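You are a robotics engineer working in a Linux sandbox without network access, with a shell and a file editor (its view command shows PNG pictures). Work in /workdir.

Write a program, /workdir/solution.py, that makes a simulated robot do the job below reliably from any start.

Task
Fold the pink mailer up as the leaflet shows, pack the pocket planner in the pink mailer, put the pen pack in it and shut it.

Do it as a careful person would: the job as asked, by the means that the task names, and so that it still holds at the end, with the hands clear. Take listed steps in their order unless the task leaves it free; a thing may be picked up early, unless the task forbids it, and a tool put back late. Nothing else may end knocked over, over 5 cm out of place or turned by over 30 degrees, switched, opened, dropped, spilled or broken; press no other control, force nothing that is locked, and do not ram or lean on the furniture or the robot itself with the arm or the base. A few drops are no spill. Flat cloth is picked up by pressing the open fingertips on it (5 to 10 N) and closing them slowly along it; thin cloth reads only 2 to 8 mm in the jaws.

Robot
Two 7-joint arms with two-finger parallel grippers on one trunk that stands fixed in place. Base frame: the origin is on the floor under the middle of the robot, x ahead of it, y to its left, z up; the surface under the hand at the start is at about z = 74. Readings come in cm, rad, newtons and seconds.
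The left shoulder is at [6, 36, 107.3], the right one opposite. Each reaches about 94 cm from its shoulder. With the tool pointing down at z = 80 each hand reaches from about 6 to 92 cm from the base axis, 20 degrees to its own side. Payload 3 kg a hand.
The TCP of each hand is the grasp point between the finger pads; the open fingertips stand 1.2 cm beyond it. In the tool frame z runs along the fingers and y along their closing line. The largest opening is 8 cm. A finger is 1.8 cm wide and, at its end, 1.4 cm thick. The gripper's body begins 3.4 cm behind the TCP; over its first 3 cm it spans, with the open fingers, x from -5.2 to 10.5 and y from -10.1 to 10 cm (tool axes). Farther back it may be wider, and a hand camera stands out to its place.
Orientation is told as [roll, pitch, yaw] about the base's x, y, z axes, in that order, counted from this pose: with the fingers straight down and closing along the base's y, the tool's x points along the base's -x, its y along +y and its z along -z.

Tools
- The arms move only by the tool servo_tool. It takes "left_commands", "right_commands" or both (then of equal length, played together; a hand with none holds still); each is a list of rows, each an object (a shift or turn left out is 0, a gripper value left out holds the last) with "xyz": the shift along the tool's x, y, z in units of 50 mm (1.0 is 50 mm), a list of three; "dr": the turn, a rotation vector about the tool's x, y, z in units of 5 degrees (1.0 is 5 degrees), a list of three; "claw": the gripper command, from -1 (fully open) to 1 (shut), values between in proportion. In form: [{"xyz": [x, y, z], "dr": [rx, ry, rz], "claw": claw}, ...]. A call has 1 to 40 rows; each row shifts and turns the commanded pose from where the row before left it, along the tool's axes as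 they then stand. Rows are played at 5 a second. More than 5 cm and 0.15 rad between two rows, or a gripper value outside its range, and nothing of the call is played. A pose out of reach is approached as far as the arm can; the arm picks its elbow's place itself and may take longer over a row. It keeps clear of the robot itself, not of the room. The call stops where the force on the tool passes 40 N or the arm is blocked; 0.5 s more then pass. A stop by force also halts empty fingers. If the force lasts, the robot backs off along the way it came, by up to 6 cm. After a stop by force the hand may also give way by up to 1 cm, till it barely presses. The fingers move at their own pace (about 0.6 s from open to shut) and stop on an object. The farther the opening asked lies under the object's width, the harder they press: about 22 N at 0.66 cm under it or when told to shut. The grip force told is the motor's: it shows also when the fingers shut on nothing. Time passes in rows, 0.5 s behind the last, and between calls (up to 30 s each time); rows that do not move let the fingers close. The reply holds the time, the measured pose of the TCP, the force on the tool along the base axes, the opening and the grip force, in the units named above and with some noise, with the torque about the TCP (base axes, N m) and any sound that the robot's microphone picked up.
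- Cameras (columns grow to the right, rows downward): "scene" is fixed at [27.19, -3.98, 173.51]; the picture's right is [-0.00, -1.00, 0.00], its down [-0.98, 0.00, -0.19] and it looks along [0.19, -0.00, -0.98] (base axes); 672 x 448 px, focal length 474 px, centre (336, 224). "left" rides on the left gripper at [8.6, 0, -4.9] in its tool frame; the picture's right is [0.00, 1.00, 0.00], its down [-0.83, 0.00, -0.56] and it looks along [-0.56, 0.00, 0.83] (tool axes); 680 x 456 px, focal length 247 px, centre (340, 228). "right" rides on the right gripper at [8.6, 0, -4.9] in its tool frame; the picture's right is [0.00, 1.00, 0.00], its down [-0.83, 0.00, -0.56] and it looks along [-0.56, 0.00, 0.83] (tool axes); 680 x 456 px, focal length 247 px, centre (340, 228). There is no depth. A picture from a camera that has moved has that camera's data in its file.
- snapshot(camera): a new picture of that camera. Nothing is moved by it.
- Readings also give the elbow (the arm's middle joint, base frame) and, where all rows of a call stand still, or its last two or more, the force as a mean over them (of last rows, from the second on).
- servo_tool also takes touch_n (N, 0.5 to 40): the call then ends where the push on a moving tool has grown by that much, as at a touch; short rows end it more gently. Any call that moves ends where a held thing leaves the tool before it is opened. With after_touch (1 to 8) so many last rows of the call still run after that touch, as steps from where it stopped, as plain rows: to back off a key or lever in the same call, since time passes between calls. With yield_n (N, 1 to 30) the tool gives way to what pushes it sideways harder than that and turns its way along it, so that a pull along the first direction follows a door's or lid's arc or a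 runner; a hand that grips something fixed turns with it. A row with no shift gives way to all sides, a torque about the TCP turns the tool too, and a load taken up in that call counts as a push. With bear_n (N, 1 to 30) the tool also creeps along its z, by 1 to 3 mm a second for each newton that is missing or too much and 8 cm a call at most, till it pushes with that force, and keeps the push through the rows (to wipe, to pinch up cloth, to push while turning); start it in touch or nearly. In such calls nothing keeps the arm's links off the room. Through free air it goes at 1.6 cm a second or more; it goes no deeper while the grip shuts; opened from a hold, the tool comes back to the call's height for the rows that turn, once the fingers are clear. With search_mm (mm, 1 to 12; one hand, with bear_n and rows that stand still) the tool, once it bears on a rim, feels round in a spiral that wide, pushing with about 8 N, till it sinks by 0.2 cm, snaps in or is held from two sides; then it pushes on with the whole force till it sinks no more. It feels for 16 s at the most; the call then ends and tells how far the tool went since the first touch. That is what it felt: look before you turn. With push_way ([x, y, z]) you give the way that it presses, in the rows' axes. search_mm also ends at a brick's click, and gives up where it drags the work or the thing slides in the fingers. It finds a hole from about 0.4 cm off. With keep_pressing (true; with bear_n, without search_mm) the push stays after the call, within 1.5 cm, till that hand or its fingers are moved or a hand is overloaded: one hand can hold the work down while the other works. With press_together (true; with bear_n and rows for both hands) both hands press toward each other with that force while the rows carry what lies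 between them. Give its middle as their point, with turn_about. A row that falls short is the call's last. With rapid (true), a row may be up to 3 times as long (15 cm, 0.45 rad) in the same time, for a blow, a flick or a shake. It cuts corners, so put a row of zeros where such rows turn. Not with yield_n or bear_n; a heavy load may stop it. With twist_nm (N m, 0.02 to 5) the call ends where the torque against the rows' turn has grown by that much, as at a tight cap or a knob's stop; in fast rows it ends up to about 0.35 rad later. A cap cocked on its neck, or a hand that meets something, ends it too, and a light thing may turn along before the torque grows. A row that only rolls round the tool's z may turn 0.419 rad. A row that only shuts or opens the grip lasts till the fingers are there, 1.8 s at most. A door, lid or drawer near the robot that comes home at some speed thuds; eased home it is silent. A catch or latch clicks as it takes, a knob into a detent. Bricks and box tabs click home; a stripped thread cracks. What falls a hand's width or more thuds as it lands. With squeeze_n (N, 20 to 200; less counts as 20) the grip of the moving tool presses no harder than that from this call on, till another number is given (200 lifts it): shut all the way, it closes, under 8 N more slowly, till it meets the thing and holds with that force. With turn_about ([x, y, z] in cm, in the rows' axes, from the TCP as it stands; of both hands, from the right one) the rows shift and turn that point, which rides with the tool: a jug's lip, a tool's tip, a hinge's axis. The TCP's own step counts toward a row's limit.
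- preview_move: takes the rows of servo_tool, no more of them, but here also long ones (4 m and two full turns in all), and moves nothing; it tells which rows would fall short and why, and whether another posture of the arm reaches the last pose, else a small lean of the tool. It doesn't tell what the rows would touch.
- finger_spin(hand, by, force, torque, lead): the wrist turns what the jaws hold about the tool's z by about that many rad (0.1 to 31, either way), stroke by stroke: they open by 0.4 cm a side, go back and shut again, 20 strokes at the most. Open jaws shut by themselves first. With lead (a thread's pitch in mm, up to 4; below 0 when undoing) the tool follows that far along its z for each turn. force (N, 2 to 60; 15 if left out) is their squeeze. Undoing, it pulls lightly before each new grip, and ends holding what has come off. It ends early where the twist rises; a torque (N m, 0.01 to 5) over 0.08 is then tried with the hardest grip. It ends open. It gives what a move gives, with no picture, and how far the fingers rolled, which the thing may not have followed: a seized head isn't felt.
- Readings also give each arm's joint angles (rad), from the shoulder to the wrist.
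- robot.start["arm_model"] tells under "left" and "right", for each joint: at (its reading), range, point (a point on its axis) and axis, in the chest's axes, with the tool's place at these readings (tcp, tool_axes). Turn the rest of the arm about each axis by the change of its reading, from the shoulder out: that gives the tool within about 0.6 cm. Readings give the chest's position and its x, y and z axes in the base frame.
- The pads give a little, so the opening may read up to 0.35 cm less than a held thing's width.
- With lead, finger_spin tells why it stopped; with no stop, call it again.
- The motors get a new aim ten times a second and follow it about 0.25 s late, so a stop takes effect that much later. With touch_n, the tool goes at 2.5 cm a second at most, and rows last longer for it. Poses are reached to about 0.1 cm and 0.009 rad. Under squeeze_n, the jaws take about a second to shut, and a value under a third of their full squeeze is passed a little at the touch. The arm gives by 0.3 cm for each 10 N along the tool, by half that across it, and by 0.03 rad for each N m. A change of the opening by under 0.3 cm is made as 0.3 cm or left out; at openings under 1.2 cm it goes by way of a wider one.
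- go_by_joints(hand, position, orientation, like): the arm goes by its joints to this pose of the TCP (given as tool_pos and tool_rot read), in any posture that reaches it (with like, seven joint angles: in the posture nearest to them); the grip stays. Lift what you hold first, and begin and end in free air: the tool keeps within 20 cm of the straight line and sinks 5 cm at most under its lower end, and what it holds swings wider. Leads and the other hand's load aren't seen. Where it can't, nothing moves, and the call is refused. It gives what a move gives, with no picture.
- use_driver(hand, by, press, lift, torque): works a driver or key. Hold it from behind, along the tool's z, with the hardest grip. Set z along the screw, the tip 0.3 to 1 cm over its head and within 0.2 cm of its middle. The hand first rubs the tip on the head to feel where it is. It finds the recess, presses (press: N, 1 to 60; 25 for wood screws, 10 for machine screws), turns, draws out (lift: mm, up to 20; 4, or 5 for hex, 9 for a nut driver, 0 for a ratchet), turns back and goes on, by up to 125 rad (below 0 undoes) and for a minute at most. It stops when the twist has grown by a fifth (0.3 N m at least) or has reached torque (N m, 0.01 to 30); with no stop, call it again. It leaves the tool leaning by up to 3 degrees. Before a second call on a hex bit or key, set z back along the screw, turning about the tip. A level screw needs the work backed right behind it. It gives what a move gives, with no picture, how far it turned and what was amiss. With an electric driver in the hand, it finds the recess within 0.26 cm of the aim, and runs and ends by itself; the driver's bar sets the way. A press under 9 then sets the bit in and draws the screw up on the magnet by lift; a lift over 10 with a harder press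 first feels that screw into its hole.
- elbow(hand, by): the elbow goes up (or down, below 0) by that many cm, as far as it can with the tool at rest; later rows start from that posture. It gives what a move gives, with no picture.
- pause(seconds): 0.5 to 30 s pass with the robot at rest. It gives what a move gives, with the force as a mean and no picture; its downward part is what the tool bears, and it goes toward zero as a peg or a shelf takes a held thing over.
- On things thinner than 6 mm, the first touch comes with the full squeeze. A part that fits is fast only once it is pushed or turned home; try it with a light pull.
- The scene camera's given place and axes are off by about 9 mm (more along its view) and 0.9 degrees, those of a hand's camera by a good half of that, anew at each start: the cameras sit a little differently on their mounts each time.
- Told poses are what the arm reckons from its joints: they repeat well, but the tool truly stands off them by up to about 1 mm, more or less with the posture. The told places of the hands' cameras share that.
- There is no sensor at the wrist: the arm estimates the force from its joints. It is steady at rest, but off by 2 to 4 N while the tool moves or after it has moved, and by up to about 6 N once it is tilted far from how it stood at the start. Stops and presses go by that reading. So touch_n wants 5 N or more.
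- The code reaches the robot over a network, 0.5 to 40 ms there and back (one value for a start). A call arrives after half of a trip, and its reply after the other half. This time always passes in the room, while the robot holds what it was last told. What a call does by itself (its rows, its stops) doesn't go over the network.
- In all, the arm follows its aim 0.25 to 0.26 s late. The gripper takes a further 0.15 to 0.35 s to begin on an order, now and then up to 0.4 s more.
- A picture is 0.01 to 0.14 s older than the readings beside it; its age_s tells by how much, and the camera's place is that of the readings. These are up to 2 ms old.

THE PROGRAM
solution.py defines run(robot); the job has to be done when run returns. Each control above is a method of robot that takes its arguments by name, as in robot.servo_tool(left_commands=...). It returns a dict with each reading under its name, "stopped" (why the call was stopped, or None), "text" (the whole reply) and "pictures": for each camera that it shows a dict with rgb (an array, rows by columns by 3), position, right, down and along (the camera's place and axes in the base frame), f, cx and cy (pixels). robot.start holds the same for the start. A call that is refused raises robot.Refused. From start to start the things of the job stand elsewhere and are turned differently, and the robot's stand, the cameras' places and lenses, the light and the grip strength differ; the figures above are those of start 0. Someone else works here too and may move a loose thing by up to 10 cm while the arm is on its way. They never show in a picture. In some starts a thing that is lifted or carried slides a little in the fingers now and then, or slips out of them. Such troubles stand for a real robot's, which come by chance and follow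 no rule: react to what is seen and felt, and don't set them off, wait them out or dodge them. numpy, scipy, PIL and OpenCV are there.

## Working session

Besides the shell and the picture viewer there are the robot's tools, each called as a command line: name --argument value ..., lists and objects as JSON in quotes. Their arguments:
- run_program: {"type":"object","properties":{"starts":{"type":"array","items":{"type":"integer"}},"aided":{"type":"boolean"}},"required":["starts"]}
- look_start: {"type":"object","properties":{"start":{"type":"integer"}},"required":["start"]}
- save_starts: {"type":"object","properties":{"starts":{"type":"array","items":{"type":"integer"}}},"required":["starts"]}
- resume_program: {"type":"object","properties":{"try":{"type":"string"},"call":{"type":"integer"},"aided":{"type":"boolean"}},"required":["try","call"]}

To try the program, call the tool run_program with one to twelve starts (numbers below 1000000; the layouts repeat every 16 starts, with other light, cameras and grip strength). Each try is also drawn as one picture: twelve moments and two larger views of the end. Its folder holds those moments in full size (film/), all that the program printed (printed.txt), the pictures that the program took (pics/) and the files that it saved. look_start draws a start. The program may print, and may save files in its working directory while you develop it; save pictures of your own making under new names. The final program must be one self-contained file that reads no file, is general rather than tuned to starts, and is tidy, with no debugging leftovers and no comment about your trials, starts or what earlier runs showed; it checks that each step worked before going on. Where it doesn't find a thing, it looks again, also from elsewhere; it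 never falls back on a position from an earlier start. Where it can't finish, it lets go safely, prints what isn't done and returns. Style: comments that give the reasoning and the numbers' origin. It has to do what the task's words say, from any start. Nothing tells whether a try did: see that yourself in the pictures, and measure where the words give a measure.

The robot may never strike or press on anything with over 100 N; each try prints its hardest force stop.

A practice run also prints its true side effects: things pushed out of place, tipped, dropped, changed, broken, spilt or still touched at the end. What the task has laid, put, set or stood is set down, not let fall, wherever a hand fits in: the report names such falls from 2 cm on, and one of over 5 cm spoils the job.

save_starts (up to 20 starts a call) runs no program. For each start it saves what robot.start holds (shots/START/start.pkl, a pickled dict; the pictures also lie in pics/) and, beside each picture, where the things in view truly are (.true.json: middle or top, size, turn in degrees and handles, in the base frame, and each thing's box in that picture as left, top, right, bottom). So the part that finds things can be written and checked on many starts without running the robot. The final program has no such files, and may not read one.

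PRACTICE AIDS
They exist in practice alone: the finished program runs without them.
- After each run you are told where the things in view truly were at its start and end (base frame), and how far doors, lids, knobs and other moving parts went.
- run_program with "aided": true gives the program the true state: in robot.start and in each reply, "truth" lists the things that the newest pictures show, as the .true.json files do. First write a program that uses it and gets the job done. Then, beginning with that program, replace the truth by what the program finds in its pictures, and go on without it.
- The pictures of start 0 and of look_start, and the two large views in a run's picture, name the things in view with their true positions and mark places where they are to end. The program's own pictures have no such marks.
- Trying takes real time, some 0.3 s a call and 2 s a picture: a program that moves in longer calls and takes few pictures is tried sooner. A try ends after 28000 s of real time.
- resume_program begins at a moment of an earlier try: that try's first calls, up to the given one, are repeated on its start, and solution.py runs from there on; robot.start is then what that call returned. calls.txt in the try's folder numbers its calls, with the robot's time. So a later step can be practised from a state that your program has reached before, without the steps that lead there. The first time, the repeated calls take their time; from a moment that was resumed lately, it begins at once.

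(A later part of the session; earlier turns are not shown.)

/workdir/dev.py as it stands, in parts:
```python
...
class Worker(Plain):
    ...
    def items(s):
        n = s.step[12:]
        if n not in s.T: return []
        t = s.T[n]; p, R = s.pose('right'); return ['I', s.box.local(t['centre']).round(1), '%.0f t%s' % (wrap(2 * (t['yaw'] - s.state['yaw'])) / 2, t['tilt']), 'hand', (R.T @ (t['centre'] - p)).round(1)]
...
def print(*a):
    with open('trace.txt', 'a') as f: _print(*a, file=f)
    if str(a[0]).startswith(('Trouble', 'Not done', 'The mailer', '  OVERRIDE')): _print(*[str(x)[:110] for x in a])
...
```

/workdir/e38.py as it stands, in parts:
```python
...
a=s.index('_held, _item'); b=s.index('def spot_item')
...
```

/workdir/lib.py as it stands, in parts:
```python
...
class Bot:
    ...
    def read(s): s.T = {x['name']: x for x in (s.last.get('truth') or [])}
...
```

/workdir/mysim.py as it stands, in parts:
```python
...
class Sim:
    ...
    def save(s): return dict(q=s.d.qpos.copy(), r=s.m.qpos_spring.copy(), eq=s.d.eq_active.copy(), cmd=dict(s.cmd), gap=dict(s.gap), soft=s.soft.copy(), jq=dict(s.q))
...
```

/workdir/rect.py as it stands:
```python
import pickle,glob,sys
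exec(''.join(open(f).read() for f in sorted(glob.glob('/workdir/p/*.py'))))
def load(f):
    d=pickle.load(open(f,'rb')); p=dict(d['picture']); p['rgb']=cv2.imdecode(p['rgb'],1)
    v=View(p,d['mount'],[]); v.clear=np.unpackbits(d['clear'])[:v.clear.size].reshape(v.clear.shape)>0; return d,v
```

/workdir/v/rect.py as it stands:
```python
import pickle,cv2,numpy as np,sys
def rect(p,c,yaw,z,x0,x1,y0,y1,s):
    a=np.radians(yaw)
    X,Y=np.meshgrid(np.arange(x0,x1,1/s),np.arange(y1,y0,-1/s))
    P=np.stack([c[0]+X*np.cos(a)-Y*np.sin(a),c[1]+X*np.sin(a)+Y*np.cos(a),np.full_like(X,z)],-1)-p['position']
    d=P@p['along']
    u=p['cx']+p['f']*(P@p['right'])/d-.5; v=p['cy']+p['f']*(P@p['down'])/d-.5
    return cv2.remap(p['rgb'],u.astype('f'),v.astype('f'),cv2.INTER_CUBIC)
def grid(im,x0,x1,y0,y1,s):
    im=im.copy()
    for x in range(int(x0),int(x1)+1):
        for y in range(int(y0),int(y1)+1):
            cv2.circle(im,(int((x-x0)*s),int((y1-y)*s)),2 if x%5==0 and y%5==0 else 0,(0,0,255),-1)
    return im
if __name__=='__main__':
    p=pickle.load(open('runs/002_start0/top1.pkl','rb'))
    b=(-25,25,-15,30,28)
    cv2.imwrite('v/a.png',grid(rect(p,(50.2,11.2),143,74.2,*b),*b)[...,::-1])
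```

View /workdir/v/a.png

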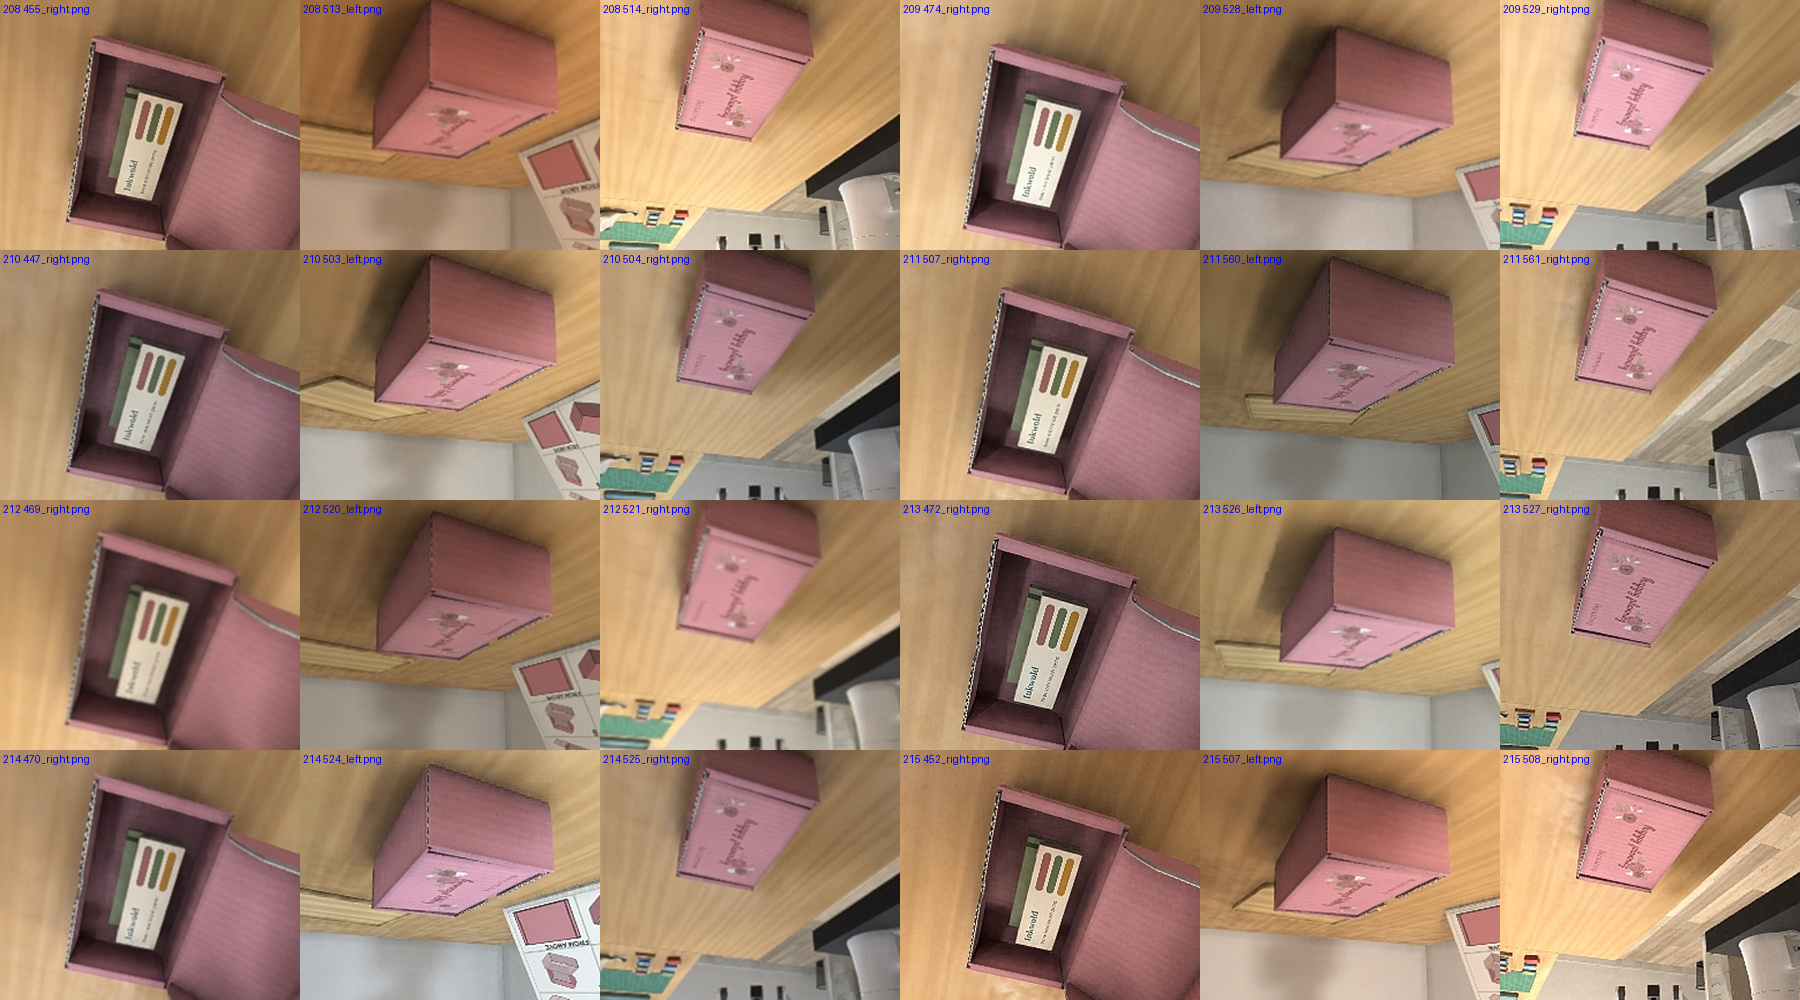

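run_program --starts '[216,217,218,219,220,221,222,223]' --aided false

```text
start 216: the program ran to its end; ended at 908 s after 509 calls; force stops 1, the hardest at 40 N; side effects: none; picture: runs/115_start216/film.png
truly, at the start (base frame, cm): pink mailer middle [53.4, 9.1, 74.1], turned -74.0 degrees; pocket planner middle [50.3, -33.4, 75.2], turned -86.0 degrees; pink mailer inside top [53.8, 9.2, 74.3], turned -74.0 degrees; pen pack middle [60.1, -33.1, 75.2], turned -91.0 degrees; pink mailer back wall middle [61.5, 11.4, 74.1], turned to -0.0 degrees (shut 90.0, open 0.0); pink mailer lid middle [69.3, 13.6, 74.1], turned to -0.0 degrees (shut 90.0, open 0.0); pink mailer left back ear middle [58.3, 21.8, 74.1], turned to 0.0 degrees (shut 90.0, open 0.0); pink mailer left lid wing middle [66.6, 23.1, 74.1], turned to 0.0 degrees (shut 90.0, open 0.0); order tray middle [55.1, -33.3, 74.5], turned -88.0 degrees; pink mailer right back ear middle [64.3, 0.9, 74.1], turned to 0.0 degrees (shut 90.0, open 0.0); pink mailer right lid wing middle [72.1, 4.2, 74.1], turned to 0.0 degrees (shut 90.0, open 0.0); pink mailer left outer wall middle [50.1, 20.4, 74.1], turned to -0.0 degrees (shut 90.0, open 0.0); pink mailer tuck flap middle [76.8, 15.8, 74.1], turned to -0.0 degrees (shut 90.0, open 0.0); pink mailer left wall top middle [49.2, 23.6, 74.1], turned to 0.0 degrees (shut 90.0, open 0.0); pink mailer right outer wall middle [56.7, -2.3, 74.1], turned to -0.0 degrees (shut 90.0, open 0.0); pink mailer front wall middle [45.4, 6.8, 74.1], turned to 0.0 degrees (shut 90.0, open 0.0)
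truly, at the end (base frame, cm): order tray middle [55.1, -33.3, 74.5], turned -88.0 degrees; pink mailer left wall top middle [54.6, -3.0, 80.1], turned to 88.5 degrees (shut 90.0, open 0.0); pink mailer left outer wall middle [54.6, -3.4, 77.1], turned to 89.5 degrees (shut 90.0, open 0.0); pink mailer left lid wing middle [54.5, -2.2, 77.7], turned to 91.3 degrees (shut 90.0, open 0.0); pink mailer left inner wall middle [54.6, -2.6, 77.2], turned to 90.8 degrees (shut 90.0, open 0.0); pink mailer right wall top middle [54.2, 14.0, 80.1], turned to 89.3 degrees (shut 90.0, open 0.0); pink mailer right outer wall middle [54.2, 14.4, 77.1], turned to 89.5 degrees (shut 90.0, open 0.0); pink mailer right inner wall middle [54.2, 13.6, 77.2], turned to 90.0 degrees (shut 90.0, open 0.0); pink mailer right lid wing middle [54.1, 13.1, 77.7], turned to 91.5 degrees (shut 90.0, open 0.0); pink mailer lid middle [54.4, 5.5, 79.8], turned to 91.0 degrees (shut 90.0, open 0.0)
truly, parts that move: pink mailer back wall turns from 90 (shut) to 0 (open) degrees: -0 at the start, -0 to 145.4 on the way, 91.2 at the end; pink mailer lid turns from 90 (shut) to 0 (open) degrees: -0 at the start, -88.8 to 91 on the way, 91 at the end; pink mailer left back ear turns from 90 (shut) to 0 (open) degrees: 0 at the start, -20.8 to 159.4 on the way, 89.5 at the end; pink mailer left lid wing turns from 90 (shut) to 0 (open) degrees: 0 at the start, -0.7 to 157.1 on the way, 91.3 at the end; pink mailer right back ear turns from 90 (shut) to 0 (open) degrees: 0 at the start, -20.8 to 156.3 on the way, 89.5 at the end; pink mailer right lid wing turns from 90 (shut) to 0 (open) degrees: 0 at the start, -0.1 to 160.7 on the way, 91.5 at the end; pink mailer left outer wall turns from 90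 (shut) to 0 (open) degrees: -0 at the start, -0.2 to 90.4 on the way, 89.5 at the end; pink mailer tuck flap turns from 90 (shut) to 0 (open) degrees: -0 at the start, -1.2 to 117.9 on the way, 88.6 at the end
The mailer is folded, packed and shut.

start 217: the program ran to its end; ended at 910 s after 510 calls; force stops 0; side effects: none; picture: runs/115_start217/film.png
truly, at the start (base frame, cm): pink mailer middle [53.9, 13.7, 74.1], turned -27.0 degrees; pocket planner middle [58.6, -18.9, 75.2], turned -111.0 degrees; pink mailer inside top [54.1, 14.1, 74.3], turned -27.0 degrees; pen pack middle [67.6, -22.6, 75.2], turned -116.0 degrees; pink mailer left back ear middle [47.9, 26.0, 74.1], turned to 0.0 degrees (shut 90.0, open 0.0); pink mailer back wall middle [57.7, 21.2, 74.1], turned to -0.0 degrees (shut 90.0, open 0.0); pink mailer left lid wing middle [52.6, 33.0, 74.1], turned to 0.0 degrees (shut 90.0, open 0.0); pink mailer left outer wall middle [43.4, 19.1, 74.1], turned to -0.0 degrees (shut 90.0, open 0.0); pink mailer left wall top middle [40.4, 20.5, 74.1], turned to -0.0 degrees (shut 90.0, open 0.0); pink mailer lid middle [61.4, 28.5, 74.1], turned to -0.0 degrees (shut 90.0, open 0.0); pink mailer left inner wall middle [37.5, 22.0, 74.1], turned to -0.0 degrees (shut 90.0, open 0.0); order tray middle [63.0, -20.7, 74.5], turned -113.0 degrees; pink mailer left front ear middle [40.5, 11.3, 74.1], turned to -0.0 degrees (shut 90.0, open 0.0); pink mailer tuck flap middle [64.9, 35.4, 74.1], turned to -0.0 degrees (shut 90.0, open 0.0); pink mailer front wall middle [50.1, 6.3, 74.1], turned to 0.0 degrees (shut 90.0, open 0.0); pink mailer right back ear middle [67.3, 16.1, 74.1], turned to 0.0 degrees (shut 90.0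, open 0.0)
truly, at the end (base frame, cm): order tray middle [63.0, -20.7, 74.5], turned -113.0 degrees; pink mailer left wall top middle [54.5, -2.9, 80.1], turned to 88.0 degrees (shut 90.0, open 0.0); pink mailer left outer wall middle [54.5, -3.2, 77.1], turned to 89.5 degrees (shut 90.0, open 0.0); pink mailer left lid wing middle [54.5, -2.0, 77.7], turned to 93.4 degrees (shut 90.0, open 0.0); pink mailer left inner wall middle [54.5, -2.5, 77.2], turned to 91.3 degrees (shut 90.0, open 0.0); pink mailer right wall top middle [54.3, 14.1, 80.0], turned to 93.7 degrees (shut 90.0, open 0.0); pink mailer right outer wall middle [54.3, 14.5, 77.1], turned to 89.5 degrees (shut 90.0, open 0.0); pink mailer right inner wall middle [54.3, 13.8, 77.1], turned to 85.6 degrees (shut 90.0, open 0.0); pink mailer right lid wing middle [54.2, 13.2, 77.7], turned to 93.5 degrees (shut 90.0, open 0.0); pink mailer lid middle [54.4, 5.6, 79.9], turned to 90.7 degrees (shut 90.0, open 0.0)
truly, parts that move: pink mailer left back ear turns from 90 (shut) to 0 (open) degrees: 0 at the start, -18.8 to 158.3 on the way, 89.5 at the end; pink mailer back wall turns from 90 (shut) to 0 (open) degrees: -0 at the start, -0 to 144.7 on the way, 91 at the end; pink mailer left lid wing turns from 90 (shut) to 0 (open) degrees: 0 at the start, -0.6 to 159.9 on the way, 93.4 at the end; pink mailer left outer wall turns from 90 (shut) to 0 (open) degrees: -0 at the start, -0.2 to 90.4 on the way, 89.5 at the end; pink mailer left wall top turns from 90 (shut) to 0 (open) degrees: -0 at the start, -0.5 to 99.5 on the way, 88 at the end; pink mailer lid turns from 90 (shut) to 0 (open) degrees: -0 at the start, -89 to 90.7 on the way, 90.7 at the end; pink mailer left inner wall turns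 from 90 (shut) to 0 (open) degrees: -0 at the start, -0 to 108.1 on the way, 91.3 at the end; pink mailer left front ear turns from 90 (shut) to 0 (open) degrees: -0 at the start, -18.3 to 158.9 on the way, 89.5 at the end
The mailer is folded, packed and shut.

start 218: the program ran to its end; ended at 38 s after 36 calls; force stops 0; side effects: none; picture: runs/115_start218/film.png
truly, at the start (base frame, cm): pink mailer middle [65.7, 7.9, 74.1], turned -154.0 degrees; pocket planner middle [62.0, -34.5, 75.2], turned -61.0 degrees; pink mailer inside top [65.9, 7.5, 74.3], turned -154.0 degrees; pen pack middle [70.8, -30.0, 75.2], turned -66.0 degrees; pink mailer right front ear middle [52.3, 10.6, 74.1], turned to -0.0 degrees (shut 90.0, open 0.0); pink mailer front wall middle [62.1, 15.4, 74.1], turned to 0.0 degrees (shut 90.0, open 0.0); pink mailer right outer wall middle [55.1, 2.8, 74.1], turned to -0.0 degrees (shut 90.0, open 0.0); pink mailer right wall top middle [52.1, 1.4, 74.1], turned to 0.0 degrees (shut 90.0, open 0.0); pink mailer right inner wall middle [49.2, 0.0, 74.1], turned to 0.0 degrees (shut 90.0, open 0.0); order tray middle [66.3, -32.3, 74.5], turned -63.0 degrees; pink mailer right back ear middle [59.5, -4.2, 74.1], turned to 0.0 degrees (shut 90.0, open 0.0); pink mailer left front ear middle [71.9, 20.0, 74.1], turned to -0.0 degrees (shut 90.0, open 0.0); pink mailer back wall middle [69.3, 0.4, 74.1], turned to -0.0 degrees (shut 90.0, open 0.0); pink mailer left outer wall middle [76.3, 13.0, 74.1], turned to -0.0 degrees (shut 90.0, open 0.0); pink mailer right lid wing middle [64.0, -11.3, 74.1], turned to 0.0 degrees (shut 90.0, open 0.0); pink mailer left wall top middle [79.3, 14.4, 74.1], turned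 to 0.0 degrees (shut 90.0, open 0.0)
truly, at the end (base frame, cm): pink mailer middle [65.7, 7.9, 74.1], turned -154.0 degrees; pocket planner middle [62.0, -34.5, 75.2], turned -61.0 degrees; pink mailer inside top [65.9, 7.5, 74.3], turned -154.0 degrees; pen pack middle [70.8, -30.0, 75.2], turned -66.0 degrees; pink mailer front wall middle [62.1, 15.4, 74.1], turned to 0.0 degrees (shut 90.0, open 0.0); pink mailer left front ear middle [71.9, 20.0, 74.1], turned to -0.0 degrees (shut 90.0, open 0.0); pink mailer left outer wall middle [76.3, 13.0, 74.1], turned to -0.0 degrees (shut 90.0, open 0.0); pink mailer back wall middle [69.3, 0.4, 74.1], turned to -0.0 degrees (shut 90.0, open 0.0); pink mailer left wall top middle [79.3, 14.4, 74.1], turned to 0.0 degrees (shut 90.0, open 0.0); pink mailer right front ear middle [52.3, 10.6, 74.1], turned to -0.0 degrees (shut 90.0, open 0.0); pink mailer left back ear middle [79.0, 5.2, 74.1], turned to 0.0 degrees (shut 90.0, open 0.0); pink mailer right outer wall middle [55.1, 2.8, 74.1], turned to -0.0 degrees (shut 90.0, open 0.0); pink mailer left inner wall middle [82.2, 15.8, 74.1], turned to 0.0 degrees (shut 90.0, open 0.0); pink mailer right back ear middle [59.5, -4.2, 74.1], turned to 0.0 degrees (shut 90.0, open 0.0); pink mailer right wall top middle [52.1, 1.4, 74.1], turned to 0.0 degrees (shut 90.0, open 0.0); order tray middle [66.3, -32.3, 74.5], turned -63.0 degrees
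truly, parts that move: pink mailer right front ear turns from 90 (shut) to 0 (open) degrees: -0 at the start, -0 to -0 on the way, -0 at the end; pink mailer front wall turns from 90 (shut) to 0 (open) degrees: 0 at the start, 0 to 0 on the way, 0 at the end; pink mailer right outer wall turns from 90 (shut) to 0 (open) degrees: -0 at the start, -0 to -0 on the way, -0 at the end; pink mailer right wall top turns from 90 (shut) to 0 (open) degrees: 0 at the start, 0 to 0 on the way, 0 at the end; pink mailer right inner wall turns from 90 (shut) to 0 (open) degrees: 0 at the start, 0 to 0 on the way, 0 at the end; pink mailer right back ear turns from 90 (shut) to 0 (open) degrees: 0 at the start, 0 to 0 on the way, 0 at the end; pink mailer left front ear turns from 90 (shut) to 0 (open) degrees: -0 at the start, -0 to -0 on the way, -0 at the end; pink mailer back wall turns from 90 (shut) to 0 (open) degrees: -0 at the start, -0 to -0 on the way, -0 at the end
Trouble while finding the things: the mailer is not to be found.
Trouble while finding the things: the mailer is not to be found.
Trouble while finding the things: the mailer is not to be found.
Trouble while finding the things: the mailer is not to be found.
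Not done: finding the things, raising the front wall, raising the back wall, creasing the walls, folding the left back ear, folding the left front ear, folding the right back ear, folding the right front ear, folding the left side wall, folding the right side wall, setting the box by the tray, bending the wings, creasing the wings, folding the tuck, packing the pocket planner, packing the pen pack, raising the lid, shutting the lid.

start 219: the program ran to its end; ended at 889 s after 493 calls; force stops 0; side effects: none; picture: runs/115_start219/film.png
truly, at the start (base frame, cm): pink mailer middle [50.1, 11.0, 74.1], turned 23.0 degrees; pocket planner middle [41.3, -29.7, 75.2], turned -106.0 degrees; pink mailer inside top [49.9, 11.4, 74.3], turned 23.0 degrees; pen pack middle [50.7, -32.7, 75.2], turned -111.0 degrees; order tray middle [45.9, -31.2, 74.5], turned -108.0 degrees; pink mailer right inner wall middle [66.9, 18.2, 74.1], turned to 0.0 degrees (shut 90.0, open 0.0); pink mailer right wall top middle [64.0, 16.9, 74.1], turned to 0.0 degrees (shut 90.0, open 0.0); pink mailer right front ear middle [63.3, 7.7, 74.1], turned to -0.0 degrees (shut 90.0, open 0.0); pink mailer right outer wall middle [60.9, 15.6, 74.1], turned to -0.0 degrees (shut 90.0, open 0.0); pink mailer right back ear middle [56.8, 22.8, 74.1], turned to 0.0 degrees (shut 90.0, open 0.0); mailer leaflet middle [86.1, -5.8, 87.3], turned -87.0 degrees; pink mailer front wall middle [53.3, 3.3, 74.1], turned to 0.0 degrees (shut 90.0, open 0.0); pink mailer back wall middle [46.8, 18.7, 74.1], turned to -0.0 degrees (shut 90.0, open 0.0); pink mailer right lid wing middle [52.6, 30.1, 74.1], turned to 0.0 degrees (shut 90.0, open 0.0); pink mailer lid middle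 [43.6, 26.2, 74.1], turned to -0.0 degrees (shut 90.0, open 0.0); pink mailer left front ear middle [43.3, -0.8, 74.1], turned to -0.0 degrees (shut 90.0, open 0.0)
truly, at the end (base frame, cm): order tray middle [45.9, -31.2, 74.5], turned -108.0 degrees; pink mailer left wall top middle [54.4, -3.4, 80.1], turned to 88.9 degrees (shut 90.0, open 0.0); pink mailer left outer wall middle [54.4, -3.8, 77.1], turned to 89.5 degrees (shut 90.0, open 0.0); pink mailer left inner wall middle [54.4, -3.0, 77.2], turned to 90.4 degrees (shut 90.0, open 0.0); pink mailer left lid wing middle [54.4, -2.4, 77.7], turned to 94.3 degrees (shut 90.0, open 0.0); pink mailer right wall top middle [54.3, 13.6, 80.0], turned to 93.5 degrees (shut 90.0, open 0.0); pink mailer right outer wall middle [54.3, 13.9, 77.1], turned to 89.5 degrees (shut 90.0, open 0.0); pink mailer right inner wall middle [54.3, 13.2, 77.1], turned to 85.8 degrees (shut 90.0, open 0.0); pink mailer right lid wing middle [54.2, 12.7, 77.7], turned to 93.1 degrees (shut 90.0, open 0.0); pink mailer lid middle [54.3, 5.1, 79.9], turned to 90.9 degrees (shut 90.0, open 0.0)
truly, parts that move: pink mailer right inner wall turns from 90 (shut) to 0 (open) degrees: 0 at the start, 0 to 99.7 on the way, 85.8 at the end; pink mailer right wall top turns from 90 (shut) to 0 (open) degrees: 0 at the start, 0 to 94.8 on the way, 93.5 at the end; pink mailer right front ear turns from 90 (shut) to 0 (open) degrees: -0 at the start, -18.1 to 158.8 on the way, 89.5 at the end; pink mailer right outer wall turns from 90 (shut) to 0 (open) degrees: -0 at the start, -1.1 to 90.3 on the way, 89.5 at the end; pink mailer right back ear turns from 90 (shut) to 0 (open) degrees: 0 at the start, -23.7 to 158 on the way, 89.5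 at the end; pink mailer front wall turns from 90 (shut) to 0 (open) degrees: 0 at the start, -19.9 to 144.7 on the way, 89.2 at the end; pink mailer back wall turns from 90 (shut) to 0 (open) degrees: -0 at the start, -0 to 146.5 on the way, 91.2 at the end; pink mailer right lid wing turns from 90 (shut) to 0 (open) degrees: 0 at the start, 0 to 158.3 on the way, 93.1 at the end
Trouble while packing the pen pack: the pen pack does not lie in the box.
The mailer is folded, packed and shut.

start 220: the program ran to its end; ended at 867 s after 490 calls; force stops 2, the hardest at 40 N; side effects: none; picture: runs/115_start220/film.png
truly, at the start (base frame, cm): pink mailer middle [60.4, 10.0, 74.1], turned -47.0 degrees; pocket planner middle [54.1, -19.7, 75.2], turned -122.0 degrees; pink mailer inside top [60.6, 10.3, 74.3], turned -47.0 degrees; pen pack middle [62.2, -25.2, 75.2], turned -127.0 degrees; order tray middle [58.1, -22.4, 74.5], turned -124.0 degrees; pink mailer left outer wall middle [52.4, 18.7, 74.1], turned to -0.0 degrees (shut 90.0, open 0.0); pink mailer left wall top middle [50.2, 21.1, 74.1], turned to 0.0 degrees (shut 90.0, open 0.0); pink mailer left front ear middle [47.0, 12.4, 74.1], turned to -0.0 degrees (shut 90.0, open 0.0); pink mailer left inner wall middle [48.0, 23.5, 74.1], turned to 0.0 degrees (shut 90.0, open 0.0); pink mailer left back ear middle [59.1, 23.5, 74.1], turned to 0.0 degrees (shut 90.0, open 0.0); pink mailer front wall middle [54.2, 4.4, 74.1], turned to 0.0 degrees (shut 90.0, open 0.0); pink mailer back wall middle [66.5, 15.6, 74.1], turned to -0.0 degrees (shut 90.0, open 0.0); pink mailer left lid wing middle [65.9, 28.5, 74.1], turned to 0.0 degrees (shut 90.0, open 0.0); pink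 mailer right front ear middle [61.6, -3.6, 74.1], turned to -0.0 degrees (shut 90.0, open 0.0); pink mailer lid middle [72.6, 21.2, 74.1], turned to -0.0 degrees (shut 90.0, open 0.0); pink mailer right outer wall middle [68.3, 1.3, 74.1], turned to -0.0 degrees (shut 90.0, open 0.0)
truly, at the end (base frame, cm): order tray middle [58.1, -22.4, 74.5], turned -124.0 degrees; pink mailer left wall top middle [54.9, -3.3, 80.1], turned to 88.5 degrees (shut 90.0, open 0.0); pink mailer left outer wall middle [54.9, -3.6, 77.1], turned to 89.5 degrees (shut 90.0, open 0.0); pink mailer left inner wall middle [54.9, -2.9, 77.2], turned to 90.8 degrees (shut 90.0, open 0.0); pink mailer left lid wing middle [54.8, -2.2, 77.7], turned to 95.0 degrees (shut 90.0, open 0.0); pink mailer right wall top middle [54.7, 13.8, 80.0], turned to 94.8 degrees (shut 90.0, open 0.0); pink mailer right outer wall middle [54.7, 14.1, 77.1], turned to 89.6 degrees (shut 90.0, open 0.0); pink mailer right inner wall middle [54.7, 13.4, 77.1], turned to 84.7 degrees (shut 90.0, open 0.0); pink mailer right lid wing middle [54.7, 12.8, 77.7], turned to 94.8 degrees (shut 90.0, open 0.0); pink mailer lid middle [54.8, 5.3, 79.9], turned to 90.7 degrees (shut 90.0, open 0.0)
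truly, parts that move: pink mailer left outer wall turns from 90 (shut) to 0 (open) degrees: -0 at the start, -0.7 to 90.4 on the way, 89.5 at the end; pink mailer left wall top turns from 90 (shut) to 0 (open) degrees: 0 at the start, -0.4 to 99.4 on the way, 88.5 at the end; pink mailer left front ear turns from 90 (shut) to 0 (open) degrees: -0 at the start, -17.9 to 157.5 on the way, 89.5 at the end; pink mailer left inner wall turns from 90 (shut) to 0 (open) degrees: 0 at the start, 0 to 109.1 on the way, 90.8 at the end; pink mailer left back ear turns from 90 (shut) to 0 (open) degrees: 0 at the start, -21.3 to 157.7 on the way, 89.5 at the end; pink mailer front wall turns from 90 (shut) to 0 (open) degrees: 0 at the start, -19 to 144.6 on the way, 89.2 at the end; pink mailer back wall turns from 90 (shut) to 0 (open) degrees: -0 at the start, -0 to 145.6 on the way, 91.2 at the end; pink mailer left lid wing turns from 90 (shut) to 0 (open) degrees: 0 at the start, -0.8 to 160.8 on the way, 95 at the end
The mailer is folded, packed and shut.

start 221: the program ran to its end; ended at 858 s after 479 calls; force stops 0; side effects: none; picture: runs/115_start221/film.png
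truly, at the start (base frame, cm): pink mailer middle [60.6, 17.1, 74.1], turned -110.0 degrees; pocket planner middle [56.0, -29.6, 75.2], turned -71.0 degrees; pink mailer inside top [61.0, 17.0, 74.3], turned -110.0 degrees; pen pack middle [65.3, -26.7, 75.2], turned -76.0 degrees; pink mailer left outer wall middle [64.6, 28.3, 74.1], turned to -0.0 degrees (shut 90.0, open 0.0); pink mailer left wall top middle [65.7, 31.3, 74.1], turned to 0.0 degrees (shut 90.0, open 0.0); pink mailer left front ear middle [56.5, 30.1, 74.1], turned to -0.0 degrees (shut 90.0, open 0.0); pink mailer left back ear middle [72.0, 24.6, 74.1], turned to 0.0 degrees (shut 90.0, open 0.0); pink mailer left inner wall middle [66.8, 34.4, 74.1], turned to 0.0 degrees (shut 90.0, open 0.0); order tray middle [60.6, -28.2, 74.5], turned -73.0 degrees; pink mailer front wall middle [52.8, 19.9, 74.1], turned to 0.0 degrees (shut 90.0, open 0.0); pink mailer back wall middle [68.5, 14.3, 74.1], turned to -0.0 degrees (shut 90.0, open 0.0); pink mailer right inner wall middle [54.5, -0.1, 74.1], turned to 0.0 degrees (shut 90.0, open 0.0); pink mailer left lid wing middle [79.6, 20.9, 74.1], turned to 0.0 degrees (shut 90.0, open 0.0); pink mailer lid middle [76.2, 11.6, 74.1], turned to -0.0 degrees (shut 90.0, open 0.0); pink mailer right outer wall middle [56.7, 6.0, 74.1], turned to -0.0 degrees (shut 90.0, open 0.0)
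truly, at the end (base frame, cm): order tray middle [60.6, -28.2, 74.5], turned -73.0 degrees; pink mailer left wall top middle [54.4, -4.1, 80.0], turned to 91.0 degrees (shut 90.0, open 0.0); pink mailer left outer wall middle [54.4, -4.4, 77.1], turned to 89.5 degrees (shut 90.0, open 0.0); pink mailer left inner wall middle [54.4, -3.7, 77.1], turned to 88.3 degrees (shut 90.0, open 0.0); pink mailer left lid wing middle [54.3, -3.1, 77.7], turned to 95.3 degrees (shut 90.0, open 0.0); pink mailer right wall top middle [54.6, 12.9, 80.0], turned to 94.8 degrees (shut 90.0, open 0.0); pink mailer lid middle [54.4, 4.4, 79.8], turned to 91.5 degrees (shut 90.0, open 0.0); pink mailer right outer wall middle [54.6, 13.3, 77.1], turned to 89.6 degrees (shut 90.0, open 0.0); pink mailer back wall middle [49.1, 4.5, 77.1], turned to 91.0 degrees (shut 90.0, open 0.0); pink mailer right inner wall middle [54.6, 12.6, 77.1], turned to 85.0 degrees (shut 90.0, open 0.0); pink mailer right lid wing middle [54.5, 12.0, 77.7], turned to 92.2 degrees (shut 90.0, open 0.0)
truly, parts that move: pink mailer left outer wall turns from 90 (shut) to 0 (open) degrees: -0 at the start, -0.4 to 90.4 on the way, 89.5 at the end; pink mailer left wall top turns from 90 (shut) to 0 (open) degrees: 0 at the start, -0.4 to 99.5 on the way, 91 at the end; pink mailer left front ear turns from 90 (shut) to 0 (open) degrees: -0 at the start, -17.8 to 157.7 on the way, 89.5 at the end; pink mailer left back ear turns from 90 (shut) to 0 (open) degrees: 0 at the start, -23.1 to 156.6 on the way, 89.5 at the end; pink mailer left inner wall turns from 90 (shut) to 0 (open) degrees: 0 at the start, 0 to 98.9 on the way, 88.3 at the end; pink mailer front wall turns from 90 (shut) to 0 (open) degrees: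 0 at the start, -20 to 144.6 on the way, 89.4 at the end; pink mailer back wall turns from 90 (shut) to 0 (open) degrees: -0 at the start, -0 to 146.3 on the way, 91 at the end; pink mailer right inner wall turns from 90 (shut) to 0 (open) degrees: 0 at the start, 0 to 110.4 on the way, 85 at the end
The mailer is folded, packed and shut.

start 222: the program ran to its end; ended at 876 s after 486 calls; force stops 1, the hardest at 40 N; side effects: none; picture: runs/115_start222/film.png
truly, at the start (base frame, cm): pink mailer middle [43.6, 11.6, 74.1], turned 36.0 degrees; pocket planner middle [43.8, -27.5, 75.2], turned -74.0 degrees; pink mailer inside top [43.3, 11.9, 74.3], turned 36.0 degrees; pen pack middle [53.3, -25.2, 75.2], turned -79.0 degrees; order tray middle [48.4, -26.4, 74.5], turned -76.0 degrees; pink mailer right front ear middle [57.2, 11.4, 74.1], turned to -0.0 degrees (shut 90.0, open 0.0); pink mailer right outer wall middle [53.1, 18.6, 74.1], turned to -0.0 degrees (shut 90.0, open 0.0); pink mailer right wall top middle [55.8, 20.5, 74.1], turned to 0.0 degrees (shut 90.0, open 0.0); pink mailer right inner wall middle [58.4, 22.4, 74.1], turned to 0.0 degrees (shut 90.0, open 0.0); pink mailer front wall middle [48.5, 4.9, 74.1], turned to 0.0 degrees (shut 90.0, open 0.0); pink mailer right back ear middle [47.5, 24.7, 74.1], turned to 0.0 degrees (shut 90.0, open 0.0); pink mailer left front ear middle [39.7, -1.4, 74.1], turned to -0.0 degrees (shut 90.0, open 0.0); pink mailer back wall middle [38.6, 18.4, 74.1], turned to -0.0 degrees (shut 90.0, open 0.0); pink mailer right lid wing middle [41.7, 30.8, 74.1], turned to 0.0 degrees (shut 90.0, open 0.0); pink mailer left outer wall middle [34.1, 4.6, 74.1], turned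 to -0.0 degrees (shut 90.0, open 0.0); pink mailer lid middle [33.8, 25.0, 74.1], turned to -0.0 degrees (shut 90.0, open 0.0)
truly, at the end (base frame, cm): order tray middle [48.4, -26.4, 74.5], turned -76.0 degrees; pink mailer left wall top middle [54.1, -4.1, 80.1], turned to 89.1 degrees (shut 90.0, open 0.0); pink mailer left outer wall middle [54.1, -4.4, 77.1], turned to 89.5 degrees (shut 90.0, open 0.0); pink mailer left inner wall middle [54.2, -3.7, 77.2], turned to 90.2 degrees (shut 90.0, open 0.0); pink mailer left lid wing middle [54.1, -3.1, 77.7], turned to 95.1 degrees (shut 90.0, open 0.0); pink mailer right wall top middle [54.7, 13.0, 80.1], turned to 88.1 degrees (shut 90.0, open 0.0); pink mailer lid middle [54.4, 4.4, 79.9], turned to 90.8 degrees (shut 90.0, open 0.0); pink mailer right outer wall middle [54.7, 13.3, 77.1], turned to 89.5 degrees (shut 90.0, open 0.0); pink mailer right inner wall middle [54.7, 12.6, 77.2], turned to 91.2 degrees (shut 90.0, open 0.0); pink mailer right lid wing middle [54.6, 12.1, 77.7], turned to 92.2 degrees (shut 90.0, open 0.0); pink mailer back wall middle [49.1, 4.6, 77.1], turned to 91.0 degrees (shut 90.0, open 0.0)
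truly, parts that move: pink mailer right front ear turns from 90 (shut) to 0 (open) degrees: -0 at the start, -17.4 to 160 on the way, 89.5 at the end; pink mailer right outer wall turns from 90 (shut) to 0 (open) degrees: -0 at the start, -0.8 to 90.4 on the way, 89.5 at the end; pink mailer right wall top turns from 90 (shut) to 0 (open) degrees: 0 at the start, 0 to 94.1 on the way, 88.1 at the end; pink mailer right inner wall turns from 90 (shut) to 0 (open) degrees: 0 at the start, 0 to 104.6 on the way, 91.2 at the end; pink mailer front wall turns from 90 (shut) to 0 (open) degrees: 0 at the start, -19.6 to 144.4 on the way, 89.4 at the end; pink mailer right back ear turns from 90 (shut) to 0 (open) degrees: 0 at the start, -22.6 to 156.1 on the way, 89.5 at the end; pink mailer left front ear turns from 90 (shut) to 0 (open) degrees: -0 at the start, -17.4 to 159 on the way, 89.5 at the end; pink mailer back wall turns from 90 (shut) to 0 (open) degrees: -0 at the start, -0 to 146.1 on the way, 91 at the end
The mailer is folded, packed and shut.

start 223: the program ran to its end; ended at 918 s after 519 calls; force stops 3, the hardest at 42 N; side effects: none; picture: runs/115_start223/film.png
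truly, at the start (base frame, cm): pink mailer middle [57.6, -7.0, 74.1], turned 64.0 degrees; pocket planner middle [59.1, -39.6, 75.2], turned -66.0 degrees; pink mailer inside top [57.3, -6.8, 74.3], turned 64.0 degrees; pen pack middle [68.1, -35.9, 75.2], turned -71.0 degrees; pink mailer right back ear middle [55.0, 6.4, 74.1], turned to 0.0 degrees (shut 90.0, open 0.0); pink mailer back wall middle [50.1, -3.3, 74.1], turned to -0.0 degrees (shut 90.0, open 0.0); pink mailer right lid wing middle [47.0, 9.1, 74.1], turned to 0.0 degrees (shut 90.0, open 0.0); pink mailer right outer wall middle [62.8, 3.7, 74.1], turned to -0.0 degrees (shut 90.0, open 0.0); pink mailer lid middle [42.7, 0.2, 74.1], turned to -0.0 degrees (shut 90.0, open 0.0); pink mailer right wall top middle [64.2, 6.6, 74.1], turned to 0.0 degrees (shut 90.0, open 0.0); pink mailer right inner wall middle [65.6, 9.5, 74.1], turned to 0.0 degrees (shut 90.0, open 0.0); pink mailer tuck flap middle [35.7, 3.6, 74.1], turned to -0.0 degrees (shut 90.0, open 0.0); pink mailer right front ear middle [69.8, -0.7, 74.1], turned to -0.0 degrees (shut 90.0, open 0.0); pink mailer left back ear middle [45.5, -13.2, 74.1], turned to 0.0 degrees (shut 90.0, open 0.0); pink mailer front wall middle [65.1, -10.6, 74.1], turned to 0.0 degrees (shut 90.0, open 0.0); pink mailer left lid wing middle [38.4, -8.6, 74.1], turned to 0.0 degrees (shut 90.0, open 0.0)
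truly, at the end (base frame, cm): order tray middle [63.5, -37.8, 74.5], turned -68.0 degrees; pink mailer left wall top middle [54.0, -3.2, 80.1], turned to 88.2 degrees (shut 90.0, open 0.0); pink mailer left outer wall middle [54.0, -3.5, 77.1], turned to 89.5 degrees (shut 90.0, open 0.0); pink mailer left inner wall middle [54.0, -2.8, 77.2], turned to 91.1 degrees (shut 90.0, open 0.0); pink mailer left lid wing middle [53.9, -2.2, 77.7], turned to 93.2 degrees (shut 90.0, open 0.0); pink mailer right wall top middle [54.2, 13.9, 80.0], turned to 93.8 degrees (shut 90.0, open 0.0); pink mailer right outer wall middle [54.2, 14.2, 77.1], turned to 89.5 degrees (shut 90.0, open 0.0); pink mailer right inner wall middle [54.2, 13.5, 77.1], turned to 85.5 degrees (shut 90.0, open 0.0); pink mailer right lid wing middle [54.1, 12.9, 77.7], turned to 93.9 degrees (shut 90.0, open 0.0); pink mailer lid middle [54.1, 5.3, 79.9], turned to 91.0 degrees (shut 90.0, open 0.0)
truly, parts that move: pink mailer right back ear turns from 90 (shut) to 0 (open) degrees: 0 at the start, -19.9 to 157.1 on the way, 89.5 at the end; pink mailer back wall turns from 90 (shut) to 0 (open) degrees: -0 at the start, -0 to 145.1 on the way, 91.1 at the end; pink mailer right lid wing turns from 90 (shut) to 0 (open) degrees: 0 at the start, 0 to 160.3 on the way, 93.9 at the end; pink mailer right outer wall turns from 90 (shut) to 0 (open) degrees: -0 at the start, -1.1 to 90.4 on the way, 89.5 at the end; pink mailer lid turns from 90 (shut) to 0 (open) degrees: -0 at the start, -87.8 to 91 on the way, 91 at the end; pink mailer right wall top turns from 90 (shut) to 0 (open) degrees: 0 at the start, 0 to 95 on the way, 93.8 at the end; pink mailer right inner wall turns from 90 (shut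) to 0 (open) degrees: 0 at the start, -0.1 to 107.6 on the way, 85.5 at the end; pink mailer tuck flap turns from 90 (shut) to 0 (open) degrees: -0 at the start, -0 to 117.6 on the way, 88.5 at the end
Trouble while raising the front wall: stopped in row 14 (right hand): the force on the tool passed its limit at 40 N (the readings are from after the stop); the commanded pose is now the measured one.
The mailer is folded, packed and shut.
```

```bash
cd /workdir; ls runs/115_start218/pics | head -20; cat > t23.py <<'E'
exec(open('rect.py').read())
import json
from PIL import Image
def pic(f):
    j=json.load(open(f[:-4]+'.json')); j=j.get('camera',j) if isinstance(j.get('camera'),dict) else j
    return j, np.array(Image.open(f).convert('RGB'))
fs=sorted(glob.glob('runs/115_start218/pics/*left.png'))
print(pic(fs[1])[0])
ims=[pic(f)[1] for f in fs[1:5]]
Image.fromarray(np.vstack([np.hstack(ims[:2]),np.hstack(ims[2:])])).save('v/a.png')
E
python t23.py
```

```text
000_left.json
000_left.png
000_right.json
000_right.png
000_scene.json
000_scene.png
003_left.json
003_left.png
005_left.json
005_left.png
008_left.json
008_left.png
010_left.json
010_left.png
013_left.json
013_left.png
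016_left.json
016_left.png
018_left.json
018_left.png
{'position': [49.43, 9.97, 113.64], 'right': [0.0029, 1.0, -0.0005], 'down': [0.9493, -0.0026, 0.3145], 'along': [0.3145, -0.0014, -0.9493], 'f': 246.8, 'cx': 340.0, 'cy': 228.0, 'age_s': 0.071}
```

View /workdir/v/a.png

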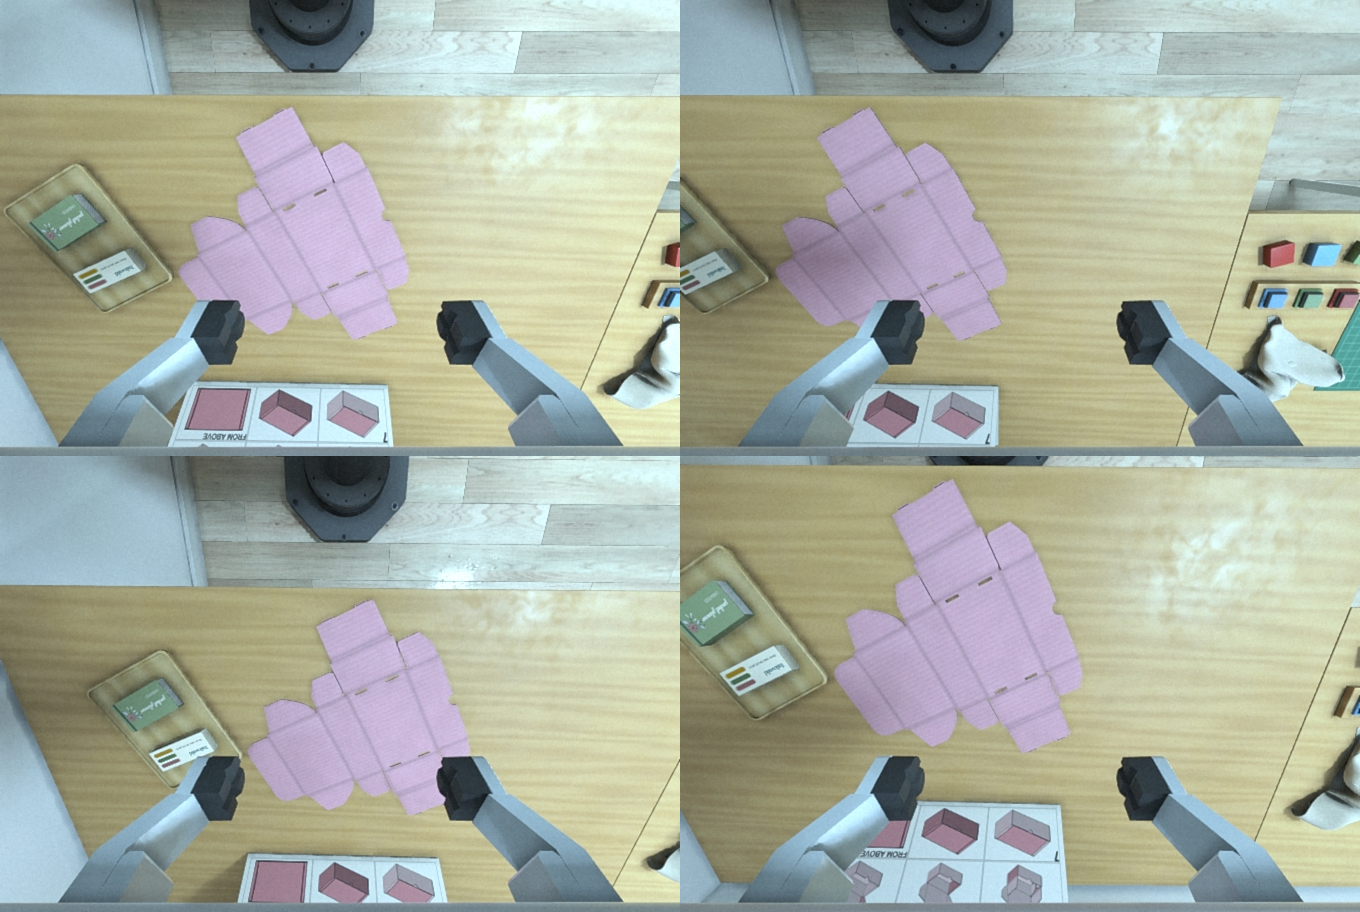

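```bash
cd /workdir; ls shots | sort -n | tr '\n' ' '; ls shots/1 shots/1/pics; cat > pics.py <<'E'
exec(open('/workdir/rect.py').read())
import json
from PIL import Image
np.set_printoptions(precision=2,suppress=True,linewidth=200)
def pic(f):
    j=json.load(open(f[:-4]+'.json')); j={k:(np.array(v,float) if isinstance(v,list) else v) for k,v in j.items()}
    j['rgb']=np.array(Image.open(f).convert('RGB')); return j
def uv(rgb):
    logs=np.log(cv2.GaussianBlur(rgb.astype(np.float32),(0,0),.7)+6); return logs[...,0]-logs[...,1],logs[...,2]-logs[...,1]
E
cat > t23.py <<'E'
exec(open('pics.py').read())
p=pic('runs/115_start218/pics/003_left.png'); u,v=uv(p['rgb'])
for n,(x,y) in dict(table=(450,220),table2=(150,130),table3=(550,300),pink=(320,230),pink2=(230,270),floor=(450,40),wall=(60,40),finger=(160,370),body=(340,452),tray=(100,260),pens=(120,265),planner=(60,215)).items():
    s=np.s_[y-3:y+4,x-3:x+4]; print(n,np.median(p['rgb'][s],(0,1)),'%.2f %.2f'%(np.median(u[s]),np.median(v[s])))
print(((u>.1)&(v<-.25)).sum())
E
python t23.py
```

```text
0 1 2 3 4 5 6 7 8 9 10 11 12 13 14 15 shots/1:
pics
start.pkl

shots/1/pics:
000_left.json
000_left.png
000_left.true.json
000_right.json
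000_right.png
000_right.true.json
000_scene.json
000_scene.png
000_scene.true.json
table [210. 210. 178.] -0.00 -0.16
table2 [171. 167. 125.] 0.03 -0.28
table3 [223. 225. 184.] -0.01 -0.20
pink [211. 190. 227.] 0.10 0.17
pink2 [191. 173. 204.] 0.10 0.17
floor [219. 247. 249.] -0.12 0.01
wall [161. 191. 204.] -0.17 0.06
finger [204. 251. 255.] -0.20 0.02
body [123. 141. 149.] -0.13 0.05
tray [93. 97. 77.] -0.09 -0.12
pens [177. 205. 206.] -0.14 0.00
planner [114. 150. 127.] -0.26 -0.15
253
```

save_starts --starts '[1000,1001,1002,1003,1004,1005,1006,1007,1008,1009,1010,1011,1012,1013,1014,1015,1016,1017,1018,1019]'

```text
shots/1000: start.pkl, pics/000_scene.true.json, pics/000_right.true.json, pics/000_left.true.json
shots/1001: start.pkl, pics/000_scene.true.json, pics/000_right.true.json, pics/000_left.true.json
shots/1002: start.pkl, pics/000_scene.true.json, pics/000_right.true.json, pics/000_left.true.json
shots/1003: start.pkl, pics/000_scene.true.json, pics/000_right.true.json, pics/000_left.true.json
shots/1004: start.pkl, pics/000_scene.true.json, pics/000_right.true.json, pics/000_left.true.json
shots/1005: start.pkl, pics/000_scene.true.json, pics/000_right.true.json, pics/000_left.true.json
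shots/1006: start.pkl, pics/000_scene.true.json, pics/000_right.true.json, pics/000_left.true.json
shots/1007: start.pkl, pics/000_scene.true.json, pics/000_right.true.json, pics/000_left.true.json
shots/1008: start.pkl, pics/000_scene.true.json, pics/000_right.true.json, pics/000_left.true.json
shots/1009: start.pkl, pics/000_scene.true.json, pics/000_right.true.json, pics/000_left.true.json
shots/1010: start.pkl, pics/000_scene.true.json, pics/000_right.true.json, pics/000_left.true.json
shots/1011: start.pkl, pics/000_scene.true.json, pics/000_right.true.json, pics/000_left.true.json
shots/1012: start.pkl, pics/000_scene.true.json, pics/000_right.true.json, pics/000_left.true.json
shots/1013: start.pkl, pics/000_scene.true.json, pics/000_right.true.json, pics/000_left.true.json
shots/1014: start.pkl, pics/000_scene.true.json, pics/000_right.true.json, pics/000_left.true.json
shots/1015: start.pkl, pics/000_scene.true.json, pics/000_right.true.json, pics/000_left.true.json
shots/1016: start.pkl, pics/000_scene.true.json, pics/000_right.true.json, pics/000_left.true.json
shots/1017: start.pkl, pics/000_scene.true.json, pics/000_right.true.json, pics/000_left.true.json
shots/1018: start.pkl, pics/000_scene.true.json, pics/000_right.true.json, pics/000_left.true.json
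shots/1019: start.pkl, pics/000_scene.true.json, pics/000_right.true.json, pics/000_left.true.json
```

save_starts --starts '[1020,1021,1022,1023,1024,1025,1026,1027,1028,1029,1030,1031,1032,1033,1034,1035,1036,1037,1038,1039]'

```text
shots/1020: start.pkl, pics/000_scene.true.json, pics/000_right.true.json, pics/000_left.true.json
shots/1021: start.pkl, pics/000_scene.true.json, pics/000_right.true.json, pics/000_left.true.json
shots/1022: start.pkl, pics/000_scene.true.json, pics/000_right.true.json, pics/000_left.true.json
shots/1023: start.pkl, pics/000_scene.true.json, pics/000_right.true.json, pics/000_left.true.json
shots/1024: start.pkl, pics/000_scene.true.json, pics/000_right.true.json, pics/000_left.true.json
shots/1025: start.pkl, pics/000_scene.true.json, pics/000_right.true.json, pics/000_left.true.json
shots/1026: start.pkl, pics/000_scene.true.json, pics/000_right.true.json, pics/000_left.true.json
shots/1027: start.pkl, pics/000_scene.true.json, pics/000_right.true.json, pics/000_left.true.json
shots/1028: start.pkl, pics/000_scene.true.json, pics/000_right.true.json, pics/000_left.true.json
shots/1029: start.pkl, pics/000_scene.true.json, pics/000_right.true.json, pics/000_left.true.json
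shots/1030: start.pkl, pics/000_scene.true.json, pics/000_right.true.json, pics/000_left.true.json
shots/1031: start.pkl, pics/000_scene.true.json, pics/000_right.true.json, pics/000_left.true.json
shots/1032: start.pkl, pics/000_scene.true.json, pics/000_right.true.json, pics/000_left.true.json
shots/1033: start.pkl, pics/000_scene.true.json, pics/000_right.true.json, pics/000_left.true.json
shots/1034: start.pkl, pics/000_scene.true.json, pics/000_right.true.json, pics/000_left.true.json
shots/1035: start.pkl, pics/000_scene.true.json, pics/000_right.true.json, pics/000_left.true.json
shots/1036: start.pkl, pics/000_scene.true.json, pics/000_right.true.json, pics/000_left.true.json
shots/1037: start.pkl, pics/000_scene.true.json, pics/000_right.true.json, pics/000_left.true.json
shots/1038: start.pkl, pics/000_scene.true.json, pics/000_right.true.json, pics/000_left.true.json
shots/1039: start.pkl, pics/000_scene.true.json, pics/000_right.true.json, pics/000_left.true.json
```

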